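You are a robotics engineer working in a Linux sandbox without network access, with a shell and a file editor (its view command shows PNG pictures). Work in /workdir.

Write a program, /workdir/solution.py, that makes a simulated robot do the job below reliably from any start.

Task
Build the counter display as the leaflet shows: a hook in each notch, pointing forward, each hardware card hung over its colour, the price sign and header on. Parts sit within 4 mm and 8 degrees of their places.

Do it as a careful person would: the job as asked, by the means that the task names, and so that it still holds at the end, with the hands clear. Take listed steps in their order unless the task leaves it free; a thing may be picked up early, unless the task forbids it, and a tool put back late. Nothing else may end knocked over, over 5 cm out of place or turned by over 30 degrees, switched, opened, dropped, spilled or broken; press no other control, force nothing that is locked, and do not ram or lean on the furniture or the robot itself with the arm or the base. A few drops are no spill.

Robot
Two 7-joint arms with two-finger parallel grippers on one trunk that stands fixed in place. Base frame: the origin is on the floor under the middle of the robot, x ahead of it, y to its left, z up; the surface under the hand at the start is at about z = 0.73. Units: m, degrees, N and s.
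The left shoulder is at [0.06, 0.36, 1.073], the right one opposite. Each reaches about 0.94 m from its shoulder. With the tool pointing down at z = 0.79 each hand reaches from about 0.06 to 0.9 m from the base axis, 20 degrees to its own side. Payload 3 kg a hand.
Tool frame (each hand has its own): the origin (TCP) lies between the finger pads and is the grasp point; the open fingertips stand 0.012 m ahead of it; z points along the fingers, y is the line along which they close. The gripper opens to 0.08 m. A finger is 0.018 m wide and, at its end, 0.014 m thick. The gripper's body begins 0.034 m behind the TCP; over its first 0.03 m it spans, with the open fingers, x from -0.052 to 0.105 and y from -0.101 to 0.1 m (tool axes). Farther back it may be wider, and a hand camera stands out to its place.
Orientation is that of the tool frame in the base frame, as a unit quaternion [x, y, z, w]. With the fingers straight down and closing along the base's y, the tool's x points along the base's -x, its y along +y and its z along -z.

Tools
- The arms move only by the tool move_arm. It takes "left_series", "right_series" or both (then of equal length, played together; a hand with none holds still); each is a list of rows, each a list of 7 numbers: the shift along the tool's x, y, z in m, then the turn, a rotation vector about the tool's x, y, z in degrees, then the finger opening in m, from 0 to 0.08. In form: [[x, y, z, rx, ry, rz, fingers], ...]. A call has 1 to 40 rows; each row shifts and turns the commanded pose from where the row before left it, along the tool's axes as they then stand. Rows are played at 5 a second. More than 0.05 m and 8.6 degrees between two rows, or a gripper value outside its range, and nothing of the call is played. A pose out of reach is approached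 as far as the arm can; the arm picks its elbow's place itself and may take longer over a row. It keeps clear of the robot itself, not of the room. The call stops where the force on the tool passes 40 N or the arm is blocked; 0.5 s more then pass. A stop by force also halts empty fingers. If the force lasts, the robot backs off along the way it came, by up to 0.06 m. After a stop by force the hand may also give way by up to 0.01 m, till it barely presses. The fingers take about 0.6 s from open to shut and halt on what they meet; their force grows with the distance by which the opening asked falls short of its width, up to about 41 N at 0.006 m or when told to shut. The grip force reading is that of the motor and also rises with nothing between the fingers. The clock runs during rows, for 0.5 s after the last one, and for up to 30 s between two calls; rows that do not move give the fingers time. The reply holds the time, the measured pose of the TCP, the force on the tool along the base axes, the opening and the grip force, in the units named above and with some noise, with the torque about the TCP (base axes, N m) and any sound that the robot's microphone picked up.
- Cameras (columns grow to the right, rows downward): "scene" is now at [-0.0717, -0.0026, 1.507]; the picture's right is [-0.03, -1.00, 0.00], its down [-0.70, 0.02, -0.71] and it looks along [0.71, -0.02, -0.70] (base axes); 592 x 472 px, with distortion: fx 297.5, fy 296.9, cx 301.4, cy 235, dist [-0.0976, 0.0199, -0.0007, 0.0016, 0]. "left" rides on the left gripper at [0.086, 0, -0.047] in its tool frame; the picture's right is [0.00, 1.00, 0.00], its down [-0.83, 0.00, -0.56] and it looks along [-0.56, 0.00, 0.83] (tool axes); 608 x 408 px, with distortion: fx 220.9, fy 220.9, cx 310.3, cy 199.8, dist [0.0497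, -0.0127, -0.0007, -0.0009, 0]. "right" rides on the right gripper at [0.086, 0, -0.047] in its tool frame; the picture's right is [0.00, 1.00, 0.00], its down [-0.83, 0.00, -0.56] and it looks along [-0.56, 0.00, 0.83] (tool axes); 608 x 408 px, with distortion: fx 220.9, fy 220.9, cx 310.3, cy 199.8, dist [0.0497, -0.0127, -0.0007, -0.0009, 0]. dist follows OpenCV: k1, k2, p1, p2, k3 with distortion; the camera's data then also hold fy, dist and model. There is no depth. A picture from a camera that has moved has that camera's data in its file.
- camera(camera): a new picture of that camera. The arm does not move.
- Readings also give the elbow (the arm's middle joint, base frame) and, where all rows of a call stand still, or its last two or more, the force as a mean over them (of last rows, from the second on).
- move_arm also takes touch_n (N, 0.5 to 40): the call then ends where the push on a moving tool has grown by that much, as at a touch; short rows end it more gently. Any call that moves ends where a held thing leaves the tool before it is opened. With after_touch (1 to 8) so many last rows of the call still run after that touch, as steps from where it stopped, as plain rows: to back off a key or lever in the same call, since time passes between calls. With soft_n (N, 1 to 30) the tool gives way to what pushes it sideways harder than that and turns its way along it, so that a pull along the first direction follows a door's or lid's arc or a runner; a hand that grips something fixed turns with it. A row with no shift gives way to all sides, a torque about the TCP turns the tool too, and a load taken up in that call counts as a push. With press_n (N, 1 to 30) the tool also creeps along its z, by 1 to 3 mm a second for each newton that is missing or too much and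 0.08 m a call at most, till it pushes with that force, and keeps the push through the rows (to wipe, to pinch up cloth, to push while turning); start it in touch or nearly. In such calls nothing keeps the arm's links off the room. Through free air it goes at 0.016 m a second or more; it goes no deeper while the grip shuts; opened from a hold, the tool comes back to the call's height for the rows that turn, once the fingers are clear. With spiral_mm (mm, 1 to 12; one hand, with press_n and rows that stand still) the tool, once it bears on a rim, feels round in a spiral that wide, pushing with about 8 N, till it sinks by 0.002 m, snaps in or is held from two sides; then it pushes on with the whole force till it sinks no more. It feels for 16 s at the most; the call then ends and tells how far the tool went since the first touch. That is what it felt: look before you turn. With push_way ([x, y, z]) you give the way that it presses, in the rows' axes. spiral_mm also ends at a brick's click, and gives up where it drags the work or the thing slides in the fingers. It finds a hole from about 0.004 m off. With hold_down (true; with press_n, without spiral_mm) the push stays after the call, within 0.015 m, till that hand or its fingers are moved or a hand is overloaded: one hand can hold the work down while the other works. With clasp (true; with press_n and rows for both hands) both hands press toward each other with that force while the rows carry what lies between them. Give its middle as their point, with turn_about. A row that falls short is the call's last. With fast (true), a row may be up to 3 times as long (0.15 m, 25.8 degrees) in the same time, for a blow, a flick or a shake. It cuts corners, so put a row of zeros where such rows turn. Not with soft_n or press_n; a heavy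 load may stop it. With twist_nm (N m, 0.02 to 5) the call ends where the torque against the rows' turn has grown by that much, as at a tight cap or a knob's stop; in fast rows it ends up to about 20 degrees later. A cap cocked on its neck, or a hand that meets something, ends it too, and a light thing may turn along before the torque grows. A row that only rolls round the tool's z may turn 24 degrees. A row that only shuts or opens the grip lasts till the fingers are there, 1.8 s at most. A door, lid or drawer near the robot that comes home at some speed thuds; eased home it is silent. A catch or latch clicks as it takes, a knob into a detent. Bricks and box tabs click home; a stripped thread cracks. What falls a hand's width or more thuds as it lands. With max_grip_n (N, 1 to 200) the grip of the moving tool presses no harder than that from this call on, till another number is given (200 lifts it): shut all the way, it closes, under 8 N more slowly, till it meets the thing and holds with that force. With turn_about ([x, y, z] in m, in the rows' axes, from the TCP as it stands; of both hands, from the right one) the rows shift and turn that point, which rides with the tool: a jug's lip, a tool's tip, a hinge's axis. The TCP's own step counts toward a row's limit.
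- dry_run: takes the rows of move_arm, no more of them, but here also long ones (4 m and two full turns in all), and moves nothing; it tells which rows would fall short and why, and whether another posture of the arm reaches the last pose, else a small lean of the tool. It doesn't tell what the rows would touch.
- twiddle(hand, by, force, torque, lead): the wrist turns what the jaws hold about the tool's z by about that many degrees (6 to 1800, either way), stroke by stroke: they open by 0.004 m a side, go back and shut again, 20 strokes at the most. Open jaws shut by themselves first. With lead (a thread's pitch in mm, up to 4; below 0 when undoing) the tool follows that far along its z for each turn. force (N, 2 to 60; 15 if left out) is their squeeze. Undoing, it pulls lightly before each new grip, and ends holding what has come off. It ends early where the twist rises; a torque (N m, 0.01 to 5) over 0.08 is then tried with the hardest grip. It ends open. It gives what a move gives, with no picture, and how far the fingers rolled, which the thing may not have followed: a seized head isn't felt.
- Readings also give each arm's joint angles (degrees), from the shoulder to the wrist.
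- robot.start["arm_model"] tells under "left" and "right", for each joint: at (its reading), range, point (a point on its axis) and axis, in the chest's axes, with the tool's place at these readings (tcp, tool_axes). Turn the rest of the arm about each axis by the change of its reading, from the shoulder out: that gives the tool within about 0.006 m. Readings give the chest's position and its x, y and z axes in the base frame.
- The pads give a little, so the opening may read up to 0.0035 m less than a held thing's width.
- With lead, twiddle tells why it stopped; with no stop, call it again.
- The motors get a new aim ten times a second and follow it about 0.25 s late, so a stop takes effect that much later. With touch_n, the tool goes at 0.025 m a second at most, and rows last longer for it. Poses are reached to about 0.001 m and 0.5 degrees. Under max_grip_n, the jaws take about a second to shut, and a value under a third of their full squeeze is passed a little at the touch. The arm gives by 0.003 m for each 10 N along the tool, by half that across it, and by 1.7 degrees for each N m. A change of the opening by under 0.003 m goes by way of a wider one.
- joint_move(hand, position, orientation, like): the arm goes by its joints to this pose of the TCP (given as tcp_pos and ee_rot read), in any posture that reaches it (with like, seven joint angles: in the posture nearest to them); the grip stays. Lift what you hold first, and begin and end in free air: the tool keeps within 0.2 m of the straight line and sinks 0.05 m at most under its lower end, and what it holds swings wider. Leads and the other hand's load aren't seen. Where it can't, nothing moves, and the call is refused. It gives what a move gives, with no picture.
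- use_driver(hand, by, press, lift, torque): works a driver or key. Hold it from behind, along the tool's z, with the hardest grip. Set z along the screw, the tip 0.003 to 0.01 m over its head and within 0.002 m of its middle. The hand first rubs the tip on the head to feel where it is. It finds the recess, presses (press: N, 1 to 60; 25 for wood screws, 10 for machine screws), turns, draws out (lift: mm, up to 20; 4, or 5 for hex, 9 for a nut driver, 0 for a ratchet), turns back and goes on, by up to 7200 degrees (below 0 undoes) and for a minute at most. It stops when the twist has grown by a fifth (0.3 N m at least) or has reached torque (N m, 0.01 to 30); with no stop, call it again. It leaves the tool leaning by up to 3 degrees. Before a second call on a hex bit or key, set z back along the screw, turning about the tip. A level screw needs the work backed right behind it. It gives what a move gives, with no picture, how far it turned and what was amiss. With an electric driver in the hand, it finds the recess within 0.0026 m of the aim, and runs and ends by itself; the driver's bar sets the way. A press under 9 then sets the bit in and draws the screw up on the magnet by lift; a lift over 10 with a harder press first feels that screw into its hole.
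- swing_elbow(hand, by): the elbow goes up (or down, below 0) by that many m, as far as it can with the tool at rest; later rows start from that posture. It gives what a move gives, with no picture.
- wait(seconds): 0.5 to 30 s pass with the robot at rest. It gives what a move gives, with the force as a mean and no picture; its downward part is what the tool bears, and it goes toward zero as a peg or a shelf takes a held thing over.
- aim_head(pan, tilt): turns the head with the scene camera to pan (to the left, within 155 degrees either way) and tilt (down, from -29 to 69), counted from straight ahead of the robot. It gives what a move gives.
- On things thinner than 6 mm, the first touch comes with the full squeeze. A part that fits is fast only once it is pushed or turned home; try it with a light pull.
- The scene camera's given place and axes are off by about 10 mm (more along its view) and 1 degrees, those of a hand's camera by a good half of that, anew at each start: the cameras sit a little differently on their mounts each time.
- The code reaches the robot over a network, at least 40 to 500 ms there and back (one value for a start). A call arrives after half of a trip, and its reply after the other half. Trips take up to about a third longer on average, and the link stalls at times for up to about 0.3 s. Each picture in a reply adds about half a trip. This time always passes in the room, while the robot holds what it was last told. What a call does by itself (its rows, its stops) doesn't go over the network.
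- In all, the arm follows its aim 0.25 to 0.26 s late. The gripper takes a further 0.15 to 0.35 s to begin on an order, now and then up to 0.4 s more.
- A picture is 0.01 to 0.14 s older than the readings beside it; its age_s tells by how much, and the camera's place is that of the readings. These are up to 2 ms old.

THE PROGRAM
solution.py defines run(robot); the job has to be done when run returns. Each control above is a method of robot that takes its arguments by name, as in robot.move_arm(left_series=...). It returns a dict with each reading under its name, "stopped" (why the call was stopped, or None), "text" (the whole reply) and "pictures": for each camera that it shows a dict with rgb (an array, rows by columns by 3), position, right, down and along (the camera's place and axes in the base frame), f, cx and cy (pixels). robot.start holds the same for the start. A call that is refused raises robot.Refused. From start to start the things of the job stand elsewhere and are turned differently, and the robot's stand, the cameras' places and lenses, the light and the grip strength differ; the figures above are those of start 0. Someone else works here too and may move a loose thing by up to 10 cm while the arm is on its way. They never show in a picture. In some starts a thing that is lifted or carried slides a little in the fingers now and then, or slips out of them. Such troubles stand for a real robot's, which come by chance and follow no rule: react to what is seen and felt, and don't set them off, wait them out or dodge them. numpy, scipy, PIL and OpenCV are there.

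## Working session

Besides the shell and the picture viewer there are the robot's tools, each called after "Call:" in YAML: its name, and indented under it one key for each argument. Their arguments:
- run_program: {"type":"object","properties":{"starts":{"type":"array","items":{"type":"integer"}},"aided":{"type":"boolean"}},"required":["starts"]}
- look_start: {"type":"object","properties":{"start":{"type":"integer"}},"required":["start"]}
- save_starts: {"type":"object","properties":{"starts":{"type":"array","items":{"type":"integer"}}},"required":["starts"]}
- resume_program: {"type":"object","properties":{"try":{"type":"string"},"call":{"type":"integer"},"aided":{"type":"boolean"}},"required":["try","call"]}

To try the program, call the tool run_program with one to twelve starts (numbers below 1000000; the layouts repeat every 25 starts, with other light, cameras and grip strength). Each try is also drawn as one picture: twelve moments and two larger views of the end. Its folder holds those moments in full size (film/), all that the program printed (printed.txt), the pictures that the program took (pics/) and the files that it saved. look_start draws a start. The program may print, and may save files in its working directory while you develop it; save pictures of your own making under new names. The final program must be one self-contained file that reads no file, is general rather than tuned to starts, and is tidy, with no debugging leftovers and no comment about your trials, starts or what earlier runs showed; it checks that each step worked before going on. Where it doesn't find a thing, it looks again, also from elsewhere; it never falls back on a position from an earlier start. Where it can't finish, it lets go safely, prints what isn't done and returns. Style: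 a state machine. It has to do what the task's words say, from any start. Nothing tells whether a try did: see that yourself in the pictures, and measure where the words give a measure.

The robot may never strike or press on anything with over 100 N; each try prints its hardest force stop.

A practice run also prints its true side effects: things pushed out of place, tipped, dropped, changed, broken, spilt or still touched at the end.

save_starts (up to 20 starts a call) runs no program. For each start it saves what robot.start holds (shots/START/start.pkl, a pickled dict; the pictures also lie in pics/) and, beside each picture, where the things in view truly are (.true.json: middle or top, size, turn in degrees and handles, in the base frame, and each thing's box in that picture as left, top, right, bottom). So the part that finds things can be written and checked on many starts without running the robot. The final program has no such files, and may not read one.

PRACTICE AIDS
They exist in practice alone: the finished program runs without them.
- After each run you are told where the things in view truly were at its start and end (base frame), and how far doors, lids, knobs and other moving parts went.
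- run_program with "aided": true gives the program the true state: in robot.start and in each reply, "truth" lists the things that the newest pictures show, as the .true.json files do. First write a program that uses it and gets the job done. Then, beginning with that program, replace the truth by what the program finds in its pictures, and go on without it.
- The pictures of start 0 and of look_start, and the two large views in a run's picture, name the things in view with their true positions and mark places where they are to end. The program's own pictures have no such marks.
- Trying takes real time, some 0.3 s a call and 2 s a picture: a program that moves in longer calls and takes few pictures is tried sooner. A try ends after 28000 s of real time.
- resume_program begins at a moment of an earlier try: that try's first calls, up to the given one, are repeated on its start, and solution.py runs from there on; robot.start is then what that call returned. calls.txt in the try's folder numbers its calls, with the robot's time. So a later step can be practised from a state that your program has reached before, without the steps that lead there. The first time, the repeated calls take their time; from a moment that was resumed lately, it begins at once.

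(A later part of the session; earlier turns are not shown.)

```bash
cd /workdir && wc -l src/*.py && ls dev runs
```

```text
   113 src/a_geom.py
   109 src/b_kin.py
   180 src/c_shape.py
   199 src/d_kit.py
   257 src/e_view.py
   176 src/f_world.py
   349 src/f_z_find.py
   240 src/g_arm.py
   377 src/h_plan.py
   267 src/i_eyes.py
   282 src/j_build.py
  2549 total
dev:
__pycache__
ba.py
c1.py
c2.py
c3.py
c4.py
cal.pkl
col.pkl
common.py
cv.py
data.py
ev.py
exp1.py
exp2.py
explib.py
f1.py
f2.py
f3.py
f4.py
f5.py
f6.py
f7.py
fake.py
he005.pkl
k1.py
k2.py
k3.py
kin0.py
lay0.pkl
lay1.pkl
lay10.pkl
lay11.pkl
lay13.pkl
lay16.pkl
lay19.pkl
lay2.pkl
lay21.pkl
lay23.pkl
lay3.pkl
lay4.pkl
lay5.pkl
lay6.pkl
lay8.pkl
m0.py
m1.py
m2.pkl
m2.py
m3.py
mock.py
o1.py
o2.py
opts.json
s1.py
s2.py
sm.sh
sn.py
t_d2.py
t_dbg.py
t_far.py
t_far2.py
t_far3.py
t_far4.py
t_far5.py
t_far6.py
t_ik.py
t_kit.py
t_plan.py
t_route.py
t_route2.py
t_st.py
t_why.py
tracer.py
viz.py
whole.py

runs:
002_start1
004_start3
005_start1
005_start3
006_start1
006_start12
007_start1
007_start12
008_start25
008_start26
008_start27
009_start28
009_start29
009_start30
009_start31
009_start33
009_start35
009_start36
009_start38
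009_start41
009_start44
009_start46
009_start48
010_start10
010_start19
011_start10
011_start19
012_start32
012_start43
012_start52
012_start54
012_start55
012_start66
012_start73
keep_bar_behind
mock10_4
mock13_3
```

```bash
cd /workdir && cat src/a_geom.py src/b_kin.py src/c_shape.py
```

```text
import copy
import enum
import functools
import itertools

import cv2
import numpy as np
from scipy.optimize import least_squares
from scipy.sparse.csgraph import dijkstra
from scipy.spatial import ConvexHull
from scipy.spatial.transform import Rotation

X, Y, Z = np.eye(3)


# ---------------------------------------------------------------- rigid motions

def unit(v):
    v = np.asarray(v, float)
    return v / np.maximum(np.linalg.norm(v, axis=-1, keepdims=True), 1e-12)


def pose(position=(0, 0, 0), rotation=None):
    T = np.eye(4)
    T[:3, 3] = position
    if rotation is not None:
        T[:3, :3] = rotation
    return T


def shift(x=0.0, y=0.0, z=0.0):
    return pose((x, y, z))


def turn(axis, degrees):
    return pose(rotation=Rotation.from_rotvec(unit(axis) * np.radians(degrees)).as_matrix())


def twist(v):
    """Pose from a shift and a rotation vector, or a stack of them."""
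    T = np.tile(np.eye(4), v.shape[:-1] + (1, 1))
    T[..., :3, :3], T[..., :3, 3] = Rotation.from_rotvec(v[..., 3:]).as_matrix(), v[..., :3]
    return T


def spread_of(shifts, turns):
    """Sizes of a twist, from mm and degrees."""
    return np.r_[np.ones(3) * shifts / 1000, np.radians(np.ones(3) * turns)]


def untwist(T):
    return np.r_[T[:3, 3], Rotation.from_matrix(T[:3, :3]).as_rotvec()]


def inv(T):
    out = np.zeros_like(T)
    out[..., :3, :3] = np.swapaxes(T[..., :3, :3], -1, -2)
    out[..., :3, 3] = -np.einsum("...ij,...j->...i", out[..., :3, :3], T[..., :3, 3])
    out[..., 3, 3] = 1
    return out


def apply(T, points):
    return np.asarray(points) @ T[:3, :3].T + T[:3, 3]


def moved(T, offset):
    """The pose shifted along the base axes."""
    out = T.copy()
    out[..., :3, 3] += offset
    return out


def gap(A, B):
    """Distance (m) and angle (degrees) between two poses."""
    cosine = (np.trace(A[:3, :3].T @ B[:3, :3]) - 1) / 2
    return float(np.linalg.norm(A[:3, 3] - B[:3, 3])), float(np.degrees(np.arccos(np.clip(cosine, -1, 1))))


def within(miss, distance, degrees):
    return miss[0] <= distance and miss[1] <= degrees


def between(A, B, share):
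    rotation = Rotation.from_matrix(A[:3, :3].T @ B[:3, :3]).as_rotvec()
    return pose(A[:3, 3] + share * (B[:3, 3] - A[:3, 3]),
                A[:3, :3] @ Rotation.from_rotvec(rotation * share).as_matrix())


def angle(a, b):
    return float(np.degrees(np.arccos(np.clip(unit(a) @ unit(b), -1, 1))))


def frame(position, z, x):
    """Pose with the given z axis whose x axis is as near as possible to x."""
    z = unit(z)
    x = unit(np.asarray(x, float) - z * (z @ x))
    return pose(position, np.column_stack([x, np.cross(z, x), z]))


def cross(a, b):
    return np.stack([a[..., 1] * b[..., 2] - a[..., 2] * b[..., 1],
                     a[..., 2] * b[..., 0] - a[..., 0] * b[..., 2],
                     a[..., 0] * b[..., 1] - a[..., 1] * b[..., 0]], -1)


def rotation_vectors(R):
    """Rotation vectors of a stack of rotation matrices."""
    v = 0.5 * np.stack([R[:, 2, 1] - R[:, 1, 2], R[:, 0, 2] - R[:, 2, 0], R[:, 1, 0] - R[:, 0, 1]], -1)
    sine = np.linalg.norm(v, axis=1)
    cosine = (np.trace(R, axis1=1, axis2=2) - 1) / 2
    return v * (np.arctan2(sine, cosine) / np.maximum(sine, 1e-9))[:, None]


# ---------------------------------------------------------------- arm kinematics

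class Chain:
    """Kinematics of one arm; every method takes a stack of postures (radians)."""

    def __init__(self, model, chest):
        axes, points = [], []
        T = chest
        for axis, point, at in zip(model["axis"], model["point"], model["at"]):
            axes.append(T[:3, :3] @ unit(axis))
            points.append(apply(T, point))
            T = T @ pose(point) @ turn(axis, -at) @ pose(-np.array(point))
        self.axes, self.points = np.array(axes), np.array(points)
        self.home = T @ pose(model["tcp"], Rotation.from_matrix(np.array(model["tool_axes"]).T).as_matrix())
        self.low, self.high = np.radians(model["range"]).T
        self.shoulder = self.points[1]
        self.skew = np.array([np.cross(np.eye(3), a) for a in self.axes])
        self.skew2 = self.skew @ self.skew
        self.inward = np.sign(self.axes[0, 2])
        elbow, wrist = self.points[[3, 5]]
        balls = [(4, elbow + share * (wrist - elbow) + side * self.axes[5], 0.062)
                 for share in (0, 0.25, 0.5, 0.75, 1) for side in ((-0.06, 0, 0.06) if share > 0.4 else (0,))]
        back = apply(self.home, (0, 0, -0.207))
        balls += [(5, back + out * self.home[:3, 2], 0.052) for out in (-0.03, 0.01, 0.05)]
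        self.ball_links, self.ball_points, self.ball_radii = map(np.array, zip(*balls))

    def links(self, Q):
        """Displacement of each link from the zero posture."""
        R = np.eye(3) + np.sin(Q)[..., None, None] * self.skew + (1 - np.cos(Q))[..., None, None] * self.skew2
        T = np.zeros(Q.shape + (4, 4))
        T[..., :3, :3] = R
        T[..., :3, 3] = self.points - np.einsum("nkij,kj->nki", R, self.points)
        T[..., 3, 3] = 1
        for k in range(1, 7):
            T[:, k] = T[:, k - 1] @ T[:, k]
        return T

    def tool(self, Q):
        return self.links(Q)[:, 6] @ self.home

    def balls(self, Q):
        """Centres of the balls that cover the forearm and the wrist."""
        L = self.links(Q)[:, self.ball_links]
        return np.einsum("nkij,kj->nki", L[..., :3, :3], self.ball_points) + L[..., :3, 3]

    def strain(self, Q):
        """Grows as joints near their stops, the arm straightens or the elbow sinks."""
        near = np.degrees(np.minimum(Q - self.low, self.high - Q))
        near[:, 3] -= 20
        elbow = self.balls(Q)[:, 0, 2] - self.shoulder[2]
        return (np.maximum(1 - near / 30, 0) ** 2).sum(1) + np.maximum(0.08 - elbow, 0) * 3 + 0.1 * np.abs(Q[:, 2])

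    def ease(self, targets):
        """A quick guess at how well the arm reaches tool poses: 0 at best, minus infinity if too far."""
        along_tool = targets[..., :3, 2]
        arm = targets[..., :3, 3] - 0.207 * along_tool - self.shoulder
        ahead = (arm * along_tool).sum(-1)
        length = np.linalg.norm(arm, axis=-1)
        stretch = np.hypot(ahead, np.sqrt(np.maximum(length ** 2 - ahead ** 2, 0)) - 0.088)
        ease = (-np.maximum(stretch - 0.66, 0) * 10 - np.maximum(-ahead / length - 0.1, 0) * 2
                - np.maximum(along_tool[..., 2] + 0.3, 0))
        return np.where((stretch < 0.717) & (ahead > -0.75 * length), ease, -np.inf)

    def seeds(self, targets):
        """Several elbow-up postures to start from for each target: (targets, seeds, joints)."""
        way = targets[:, :3, 3] - 0.2 * targets[:, :3, 2] - self.shoulder
        Q = np.tile(np.radians([[0, 35, 0, 90, roll, 45, -45] for roll in (0, -65, 65, -135, 135)]), (len(targets), 1, 1))
        Q[..., 0] = self.inward * np.arctan2(way[:, 1], way[:, 0])[:, None]
        spins = np.radians(np.arange(-195, 110, 30))
        trials = np.repeat(Q[:, :, None], len(spins), 2)
        trials[..., 6] = spins
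        R = self.tool(trials.reshape(-1, 7))[:, :3, :3].reshape(*trials.shape[:3], 3, 3)
        Q[..., 6] = spins[np.einsum("nskij,nij->nsk", R, targets[:, :3, :3]).argmax(2)]
        return Q

    def solve(self, targets, seeds, rounds=40):
        """Postures near the seeds that reach the targets, and which of them do."""
        Q = np.array(seeds, float)
        targets = np.broadcast_to(targets, (len(Q), 4, 4))
        low, high = self.low + np.radians(5), self.high - np.radians(5)
        low[3], high[5] = np.radians((35, 125))
        lever = 0.25
        live = np.arange(len(Q))
        reached = np.zeros(len(Q), bool)
        for _ in range(rounds):
            q = Q[live] = np.clip(Q[live], low, high)
            L = self.links(q)
            T = L[:, 6] @ self.home
            spin = rotation_vectors(targets[live, :3, :3] @ T[:, :3, :3].transpose(0, 2, 1))
            error = np.hstack([targets[live, :3, 3] - T[:, :3, 3], lever * spin])
            size = np.linalg.norm(error, axis=1)
            reached[live] = size < 2e-4
            going = size >= 2e-4
            if not going.any():
                break
            live, q, L, T, error, size = (a[going] for a in (live, q, L, T, error, size))
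            axes = np.einsum("nkij,kj->nki", L[..., :3, :3], self.axes)
            points = np.einsum("nkij,kj->nki", L[..., :3, :3], self.points) + L[..., :3, 3]
            J = np.concatenate([cross(axes, T[:, None, :3, 3] - points), lever * axes], 2)
            damping = (1e-5 + 0.05 * size ** 2)[:, None, None] * np.eye(6)
            free = np.ones_like(q)
            for _ in range(2):
                W = J * free[..., None]
                step = (W @ np.linalg.solve(W.transpose(0, 2, 1) @ W + damping, error[..., None]))[..., 0]
                free = free * ~(((q <= low) & (step < 0)) | ((q >= high) & (step > 0)))
            Q[live] = q + step * np.minimum(1, 0.5 / np.maximum(np.abs(step).max(1, keepdims=True), 1e-9))
        return Q, reached


# ---------------------------------------------------------------- solids

Paint = enum.IntEnum("Paint", "ANY BOARD TABLE TEAL ORANGE BROWN WHITE BLACK STEEL RED YELLOW BLUE GREEN DIGITS ROBOT",
                     start=0)


def box(x, y, z):
    """Middle and half size (m) of a box given by its extents in mm; one number means plus and minus."""
    spans = np.array([(-s, s) if np.isscalar(s) else sorted(s) for s in (x, y, z)]) / 1000
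    return spans.mean(1), (spans[:, 1] - spans[:, 0]) / 2


def tube(x, y, outer, inner, z):
    """The four walls of an upright rectangular tube; half sizes in mm."""
    (ox, oy), (ix, iy) = outer, inner
    return [box((x + s * ix, x + s * ox), (y - oy, y + oy), z) for s in (-1, 1)] + \
           [box((x - ox, x + ox), (y + s * iy, y + s * oy), z) for s in (-1, 1)]


def along(a, b, spacing):
    count = max(1, round(np.linalg.norm(b - a) / spacing))
    return a + (b - a) * (np.arange(count)[:, None] + 0.5) / count


def separation(A, a, B, b):
    """Gap within each pair of boxes (poses and half sizes) along its best separating axis."""
    R = A[:, :3, :3].transpose(0, 2, 1) @ B[:, :3, :3]
    t = np.einsum("nij,ni->nj", A[:, :3, :3], B[:, :3, 3] - A[:, :3, 3])
    S = np.abs(R)
    faces_a = np.abs(t) - a - np.einsum("nij,nj->ni", S, b)
    faces_b = np.abs(np.einsum("nij,ni->nj", R, t)) - b - np.einsum("nij,ni->nj", S, a)
    i, j = [1, 2, 0], [2, 0, 1]
    edges = (np.abs(t[:, j, None] * R[:, i] - t[:, i, None] * R[:, j])
             - a[:, i, None] * S[:, j] - a[:, j, None] * S[:, i]
             - b[:, None, i] * S[:, :, j] - b[:, None, j] * S[:, :, i])
    sine = np.sqrt(np.maximum(1 - R ** 2, 1e-9))
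    edges = np.where(sine > 0.05, edges / sine, -1).reshape(-1, 9)
    return np.hstack([faces_a, faces_b, edges]).max(1)


class Boxes:
    """A set of boxes, for distances and lines of sight."""

    def __init__(self, poses=(), halves=(), paints=Paint.ANY):
        self.poses = np.array(poses, float).reshape(-1, 4, 4)
        self.halves = np.array(halves, float).reshape(-1, 3)
        self.paints = np.zeros(len(self.halves), int) + paints

    def __add__(self, other):
        return Boxes(np.concatenate([self.poses, other.poses]), np.concatenate([self.halves, other.halves]),
                     np.concatenate([self.paints, other.paints]))

    def __len__(self):
        return len(self.halves)

    def only(self, which):
        return Boxes(self.poses[which], self.halves[which], self.paints[which])

    def grown(self, by):
        return Boxes(self.poses, self.halves + by, self.paints)

    def carried(self, T):
        return Boxes(T @ self.poses, self.halves, self.paints)

    def corners(self):
        signs = np.array(list(itertools.product((-1, 1), repeat=3)))
        return (signs * self.halves[:, None]) @ self.poses[:, :3, :3].transpose(0, 2, 1) + self.poses[:, None, :3, 3]

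    def gaps(self, poses, other, most):
        """Least gap to the other boxes when these are carried to each of the poses, capped at `most`."""
        least = np.full(len(poses), float(most))
        if not len(poses) or not len(self) or not len(other):
            return least
        mine = (poses[:, None] @ self.poses).reshape(-1, 4, 4)
        halves = np.tile(self.halves, (len(poses), 1))
        extent = np.einsum("nij,nj->ni", np.abs(mine[:, :3, :3]), halves) + most
        low, high = mine[:, :3, 3] - extent, mine[:, :3, 3] + extent
        corners = other.corners()
        their_low, their_high = corners.min(1), corners.max(1)
        near = np.flatnonzero(((their_low < high.max(0)) & (their_high > low.min(0))).all(1))
        close = np.ones((len(mine), len(near)), bool)
        for k in range(3):
            close &= (low[:, k, None] < their_high[near, k]) & (high[:, k, None] > their_low[near, k])
        n, m = np.nonzero(close)
        np.minimum.at(least, n // len(self), separation(mine[n], halves[n], other.poses[near[m]], other.halves[near[m]]))
        return least

    def local(self, points):
        """Each point in the frame of each box: (points, boxes, 3)."""
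        R = self.poses[:, :3, :3]
        flat = points @ R.transpose(1, 0, 2).reshape(3, -1)
        return flat.reshape(len(points), -1, 3) - np.einsum("bi,bij->bj", self.poses[:, :3, 3], R)

    def distances(self, points):
        """Signed distance of each point from each box."""
        d = np.abs(self.local(points)) - self.halves
        out = np.maximum(d, 0)
        deepest = np.maximum(np.maximum(d[..., 0], d[..., 1]), d[..., 2])
        return np.sqrt(np.einsum("pbi,pbi->pb", out, out)) + np.minimum(deepest, 0)

    def distance(self, points):
        if not len(self) or not len(points):
            return np.ones(len(points))
        return np.concatenate([self.distances(some).min(1) for some in np.array_split(points, 1 + len(points) * len(self) // 100000)])

    def hide(self, points, eye):
        """Which points lie behind a box as seen from the eye."""
        if not len(self) or not len(points):
            return np.zeros(len(points), bool)
        start = self.local(points)
        way = self.local(eye[None]) - start
        way[np.abs(way) < 1e-9] = 1e-9
        a, b = (-self.halves - start) / way, (self.halves - start) / way
        enter, leave = np.minimum(a, b).max(2), np.maximum(a, b).min(2)
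        return ((enter < leave) & (leave > 0) & (enter < 1)).any(1)


def boxes_of(*boxes, paint=Paint.ANY):
    return Boxes([pose(middle) for middle, _ in boxes], [half for _, half in boxes], paint)


def painted(groups):
    return sum((boxes_of(*boxes, paint=paint) for paint, boxes in groups.items()), Boxes())


class Shape:
    """A rigid thing made of painted boxes, steel rods and clear boxes, with prints and lines on it.

    It holds points on its edges (with their tangents) and on its skin (with their normals and paints)."""

    def __init__(self, bodies, prints=(), lines=(), rods=(), clear=(), spacing=0.003):
        self.opaque, prints = painted(bodies), painted(dict(prints))
        rods = [(np.array(a) / 1000, np.array(b) / 1000, r / 1000) for a, b, r in rods]
        bars = Boxes([frame((a + b) / 2, b - a, Y) for a, b, _ in rods],
                     [(r, r, np.linalg.norm(b - a) / 2) for a, b, r in rods], Paint.STEEL)
        self.solid = self.opaque + bars + boxes_of(*clear)
        self.shown = self.opaque + bars + prints
        edges = [self.box_edges(T[:3, 3], half, spacing) for T, half in zip(self.opaque.poses, self.opaque.halves)]
        edges = np.concatenate(edges)
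        edges = [edges[np.unique(np.round(edges / 1e-4), axis=0, return_index=True)[1]]]
        rims = [(a, b, side * r) for a, b, r in rods for side in (-1, 1)]
        for a, b, r in [(np.array(a) / 1000, np.array(b) / 1000, 0) for a, b in lines] + rims:
            points = along(a, b, spacing)
            edges.append(np.c_[points, np.tile(unit(b - a), (len(points), 1)), np.full(len(points), r)])
        edges = np.concatenate(edges)
        self.points, self.tangents, self.radii = edges[:, :3], edges[:, 3:6], edges[:, 6]
        self.spacing = spacing
        self.skin, self.normals, self.paints, self.area = self.scatter(3000)
        corners = self.solid.corners().reshape(-1, 3)
        self.corners = corners[ConvexHull(corners).vertices]
        self.low, self.high = self.corners.min(0), self.corners.max(0)
        self.middle = (self.low + self.high) / 2

    def box_edges(self, middle, half, spacing):
        """Points on those edges of one box that are also edges of the whole."""
        found = []
        for k in range(3):
            t, u, v = np.roll(np.eye(3), -k, 0)
            for su, sv in itertools.product((-1, 1), repeat=2):
                corner = middle + half * (su * u + sv * v)
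                points = along(corner - half * t, corner + half * t, spacing)
                filled = sum(self.opaque.distance(points + 5e-5 * (a * u + b * v)) < 1e-9
                             for a, b in itertools.product((-1, 1), repeat=2))
                points = points[filled % 2 == 1]
                found.append(np.c_[points, np.tile(t, (len(points), 1)), np.zeros(len(points))])
        return np.concatenate(found)

    def scatter(self, count):
        """Points strewn over the outer faces, with their normals and paints, and the area that each stands for."""
        random = np.random.default_rng(0)
        halves = self.shown.halves
        areas = 8 * halves.prod(1, keepdims=True) / halves
        which, axis = np.divmod(random.choice(areas.size, count, p=areas.ravel() / areas.sum()), 3)
        normals = np.eye(3)[axis] * random.choice((-1, 1), (count, 1))
        points = np.where(normals == 0, random.uniform(-1, 1, (count, 3)), normals) * halves[which]
        R, middles = self.shown.poses[which, :3, :3], self.shown.poses[which, :3, 3]
        points, normals = np.einsum("nij,nj->ni", R, points) + middles, np.einsum("nij,nj->ni", R, normals)
        outer = self.shown.distance(points + 5e-5 * normals) > 0
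        return points[outer], normals[outer], self.shown.paints[which][outer], areas.sum() / count
```

```bash
cd /workdir && cat src/d_kit.py
```

```text
# ---------------------------------------------------------------- the hand and the kit (sizes in mm)

FINGER_SPARE, GRAZE = 0.004, 3e-4
STANDOFF = 0.06
PAD = np.array([(x, 0, z) for x in np.linspace(-8, 8, 13) for z in np.linspace(-5, 11, 13)]) / 1000
HAND_BODY = boxes_of(box(19, 101, (-50, -35)), box(24, 103, (-105, -46)), box((-53, -20), 20, (-80, -36)),
                     box((76, 114), 17, (-84, -42)), box((20, 95), 10, (-108, -70)), box(44, 100, (-150, -104)),
                     paint=Paint.ROBOT)


def finger_boxes(opening):
    steps = (((0, 14.6), (-6, 12.5)), ((5, 20), (-14, -1)), ((9, 26), (-26, -11)), ((10, 27), (-42, -20)))
    return boxes_of(*[box(9 + (z[1] < -5), side * (500 * opening + np.array(y)), z) for side in (-1, 1) for y, z in steps],
                    paint=Paint.ROBOT)


def hand_boxes(opening, sweep=0.0, margin=0.0):
    """Fingers, palm and wrist in the tool frame, drawn back by `sweep`; `margin` pads all but the fingers."""
    hand = finger_boxes(opening) + HAND_BODY.grown(margin)
    return Boxes(moved(hand.poses, -Z * sweep / 2), hand.halves + Z * sweep / 2, hand.paints)


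class Grips:
    """Ways to hold a part, one row for each.

    poses, widths: the tool in the part's frame and the width held, with the fingers shut
    takes, spans: the same for the open fingers, before the part has turned into line with them
    points: where the part is pinched; merits: how well
    firm: whether it is held well enough to be fitted in its place
    margins: the room that is asked for round the body of the hand
    """

    def __init__(self, **columns):
        vars(self).update(columns)

    def __len__(self):
        return len(self.widths)

    def __add__(self, other):
        return Grips(**{name: np.concatenate([column, vars(other)[name]]) for name, column in vars(self).items()})

    def only(self, which):
        return Grips(**{name: column[which] for name, column in vars(self).items()})

    def but(self, **columns):
        return Grips(**{**vars(self), **columns})

    def taking(self):
        return self.but(poses=self.takes, widths=self.spans)

    def turned(self, axes, degrees):
        """The turns about these axes through the points at which the part is pinched."""
        about = np.radians(degrees) * np.broadcast_to(axes, self.points.shape)
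        return twist(np.c_[self.points, about]) @ twist(np.c_[-self.points, 0 * about])

    def gaps(self, T, obstacles, most, sweep=STANDOFF):
        """Room that the open hand has on its way to or from each grip on a part at T."""
        room = np.zeros(len(self))
        for width, margin in set(zip(self.widths, self.margins)):
            these = (self.widths == width) & (self.margins == margin)
            hand = hand_boxes(min(width + 2 * FINGER_SPARE, 0.08), sweep, margin)
            room[these] = hand.gaps(T @ self.poses[these], obstacles, most)
        return room


class Kind:
    """A kind of part.

    holds: (point, closing axis, width, merit) of the places where the fingers may take it
    twins: the motions that leave it looking the same
    stable, shaky: those of its axes that may point up; it is set aside only with a stable one up
    rockers: the axes about which it may be set down a little tipped, as it rocks back by itself
    """

    def __init__(self, name, shape, holds, twins, stable, shaky, rockers=()):
        self.name, self.shape, self.holds = name, shape, holds
        self.twins = [np.eye(4)] + twins
        self.rests = np.array([self.resting(up) for up in (*stable, *shaky)])
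        ups = sorted({tuple(np.round(twin[:3, :3] @ up)) for up in stable for twin in self.twins})
        self.stable = [self.resting(np.array(up)) for up in ups]
        self.tipped = [(self.resting(np.array(up)), self.resting(np.array(up), turn(axis, degrees)))
                       for up in ups for axis in rockers for degrees in (-18, 18)]

    def resting(self, up, tip=np.eye(4)):
        """Its pose on a level surface, with its middle over the origin."""
        T = inv(pose(self.shape.middle) @ tip @ frame(0, up, np.eye(3)[np.abs(up).argmin()]))
        return moved(T, -Z * apply(T, self.shape.corners)[:, 2].min())

    def pinch(self, poses, width):
        """For each tool pose in the part's frame: how well the pads hold it, whether at all, and whether firmly."""
        touched = np.einsum("nij,pj->npi", poses[:, :3, :3], PAD + Y * (width / 2 - 0.001)) + poses[:, None, :3, 3]
        touched = (self.shape.solid.distance(touched.reshape(-1, 3)) < 0).reshape(len(poses), -1)
        count = touched.sum(1)
        centre = touched @ PAD / np.maximum(count, 1)[:, None]
        spread = np.sqrt(np.maximum(touched @ (PAD ** 2).sum(1) / np.maximum(count, 1) - (centre ** 2).sum(1), 0))
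        bite = np.where(touched, 0.012 - PAD[:, 2], 0).max(1)
        return (spread / 0.006 + np.minimum(bite, 0.012) / 0.012, count >= 3,
                (count >= 4) & (spread > 0.002) & (bite > 0.003))

    def grips(self):
        found = []
        for point, axis, width, merit in self.holds:
            point, width = np.array(point) / 1000, width / 1000
            facing = frame(point, np.roll(axis, 1), np.roll(axis, 2))
            poses = np.array([facing @ turn(Y, degrees) @ shift(z=depth) for degrees in range(0, 360, 15)
                              for depth in np.arange(-20.8, 2, 1.2) / 1000])
            merits, held, firm = self.pinch(poses, width)
            free = held & (hand_boxes(width + 0.001, 0, 0.004).gaps(poses, self.shape.solid, 0.001) > GRAZE)
            found += [(poses[k] @ turn(Z, roll), width, merit + merits[k], point, firm[k] and merit > -1)
                      for k in np.flatnonzero(free) for roll in (0, 180)]
        poses, widths, merits, points, firm = map(np.array, zip(*found))
        grips = Grips(poses=poses, widths=widths, takes=poses, spans=widths, merits=merits, points=points, firm=firm,
                      margins=np.full(len(poses), 0.004))
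        return grips.only(grips.gaps(np.eye(4), self.shape.solid, 0.001) > GRAZE)


def polygon(corners):
    return list(zip(corners, np.roll(corners, 1, 0)))


def card_shape(colour):
    turns = np.radians(np.arange(0, 360, 30))
    lines = []
    for x in (-1.15, 1.15):
        lines += polygon(np.c_[np.full(len(turns), x), 5.3 * np.cos(turns), HOLE_Z + 5.3 * np.sin(turns)])
        lines += [((x, -23, z), (x, 23, z)) for z in (14, 23)]
    return Shape({colour: [box(1, 23, 46)]},
                 {Paint.TEAL: [box(1.1, 23, (14, 23))],
                  Paint.ANY: [box(1.1, 4.5, (HOLE_Z - 4.5, HOLE_Z + 4.5)), box(1.1, 11, (-30, 6))]},
                 lines, clear=[box(7, 15.5, (-34.2, 10.2))])


HALF_TURN = [turn(Z, 180)]
POST_Y = (-150, 150)
NOTCH_Y = (-102, -34, 34, 102)
PATCHES = {Paint.RED: 102, Paint.YELLOW: 34, Paint.BLUE: -34, Paint.GREEN: -102}
PATCH_X, PLINTH_TOP, SOCKET_X, SLOT_X = 55, 16, 85, 23
SHOULDER, BAR_HEIGHT, HOLE_Z = 150, 20, 32

POST = Kind("post", Shape({Paint.BROWN: [box(9, 9, (0, SHOULDER)), box(6, 6, (SHOULDER, 187)), box(4.7, 4.7, (187, 190))]}),
            [((0, 0, z), axis, 18, -abs(z - 95) / 300) for z in (25, 70, 100, 130) for axis in (X, Y)]
            + [((0, 0, 172), axis, 12, -0.4) for axis in (X, Y)],
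            [turn(Z, degrees) for degrees in (90, 180, 270)], [X], [Z])

PRICE = Kind("price sign", Shape({Paint.WHITE: [box(2, 35, (0, 42))]},
                                 {Paint.ANY: [box(2.1, 28, (29, 37))], Paint.DIGITS: [box(2.1, 17, (8, 26))]}),
             [((0, y, 32), X, 4, -abs(y) / 100) for y in (-20, 0, 20)] + [((0, 0, z), Y, 70, -0.3) for z in (18, 31)],
             HALF_TURN, [], [Z, X, Y])

CROSSBAR = Kind("crossbar", Shape({Paint.WHITE: [box(7, 138, (0, BAR_HEIGHT))]
                                   + [wall for y in POST_Y for wall in tube(0, y, (12, 12), (6.5, 6.5), (0, BAR_HEIGHT))]
                                   + [box(7, (y + s * 10, y + s * 13), (BAR_HEIGHT, 24)) for y in NOTCH_Y for s in (-1, 1)]}),
                [((0, y, 11), X, 14, -abs(y) / 250) for y in (-118, -68, -34, 0, 34, 68, 118)]
                + [((0, y, 11), X, 24, -0.8) for y in POST_Y]
                + [((0, y, 10), Z, 20, -0.2 - abs(y) / 250) for y in (-68, 0, 68)],
                HALF_TURN, [Z, X], [-Z])

HEADER = Kind("header", Shape({Paint.TEAL: [box(3, 138, (17, 66))],
                               Paint.ORANGE: [box(12, (y - 12, y + 12), (0, 30)) for y in POST_Y]}),
              [((0, y, 54), X, 6, -abs(y) / 250) for y in (-110, -70, -35, 0, 35, 70, 110)]
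              + [((0, y, 41.5), Z, 49, -0.2 - abs(y) / 250) for y in (-70, 0, 70)],
              HALF_TURN, [Z], [X])

HOOK = Kind("hook", Shape({Paint.BLACK: [box(10.5, 8, (21, 24)), box((7.6, 10.5), 8, (0, 21)), box((-10.5, -7.6), 8, (0, 21))]},
                          rods=[((-10.5, 0, 3.3), (-59, 0, 3.3), 1.6), ((-59, 0, 3.3), (-68, 0, 8.8), 1.6)],
                          spacing=0.002),
            [((0, 0, 17), Y, 16, 0), ((0, 0, 15), X, 21, 0)] + [((x, 0, 12), Z, 24, -1.5) for x in (-8, 8)]
            + [((x, 0, 3.3), axis, 3.2, -2) for x in (-26, -45) for axis in (Y, Z)],
            [], [Z, Y, -Y], [-Z], [X])

CARD = Kind("card", card_shape(Paint.ANY),
            [((0, 0, z), Y, 46, 0) for z in (-34, -14, 6)] + [((0, 0, 32), Y, 46, -1)] + [((x, 0, -12), Y, 31, 0) for x in (-4, 4)]
            + [((x, y, -12), Z, 44.4, -0.1) for x in (-4, 4) for y in (-8, 8)],
            HALF_TURN, [X], [Z, -Z, Y], [Y, Z])

PLINTH = Shape({Paint.TEAL: [box((7.5, 116.5), 169.5, (0, PLINTH_TOP))],
                Paint.ORANGE: [wall for y in POST_Y for wall in tube(SOCKET_X, y, (14.3, 14.3), (11.3, 11.3), (PLINTH_TOP, 52))]
                + tube(SLOT_X, 0, (6.6, 40), (2.8, 36.5), (PLINTH_TOP, 24.6))},
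               {colour: [box((PATCH_X - 11, PATCH_X + 11), (y - 21, y + 21), (PLINTH_TOP, PLINTH_TOP + 1))]
                for colour, y in PATCHES.items()},
               [line for y in PATCHES.values() for line in polygon([(PATCH_X + 11 * a, y + 21 * b, PLINTH_TOP + 1.01)
                                                                    for a, b in ((-1, -1), (1, -1), (1, 1), (-1, 1))])],
               spacing=0.004)

BOARD = Shape({Paint.BOARD: [box(170, 440, (-10, 0))]}, {Paint.WHITE: [box((-165, -150), (320, 431), (0, 0.1))]}, spacing=0.01)
HOLDERS = boxes_of(*[wall for y in (240, 320) for wall in tube(100, y, (17.7, 17.7), (11, 11), (0, 22.4))],
                   *[box((x - 5.5, x + 5.5), (y - 29, y + 29), (0, 10.5)) for x in (-12, 84) for y in (-255, -345)],
                   *tube(-100, -300, (6, 41), (3, 37), (0, 10.3)),
                   *[box((-85, -35), (y - 5, y + 5), (0, 8)) for y in (-68, 68)], paint=Paint.BROWN)
TABLE = boxes_of(box((-210, 550), 600, (-60, -10)), paint=Paint.TABLE)
STAND = [box((3, 45), 210, (25, 220)), box((45, 100), 210, (55, 140))]
LEAFLET = Shape({Paint.WHITE: [box((0, 3), 210, (0, 297))]}, {Paint.WHITE: STAND}, clear=STAND, spacing=0.01)
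LEAFLET_LEAN = 30
TABLE_HEIGHT, TOLERANCE = 0.73, (0.004, 8)
UNSEEN_TABLE = boxes_of(box((450, 1400), 900, (0, 950)), box((900, 1400), 900, (0, 1010)))
UNSEEN_THINGS = boxes_of(box((-110, 190), 400, (0, 195)), box(200, 470, (0, 80)), box((230, 450), 430, (0, 270)))
```

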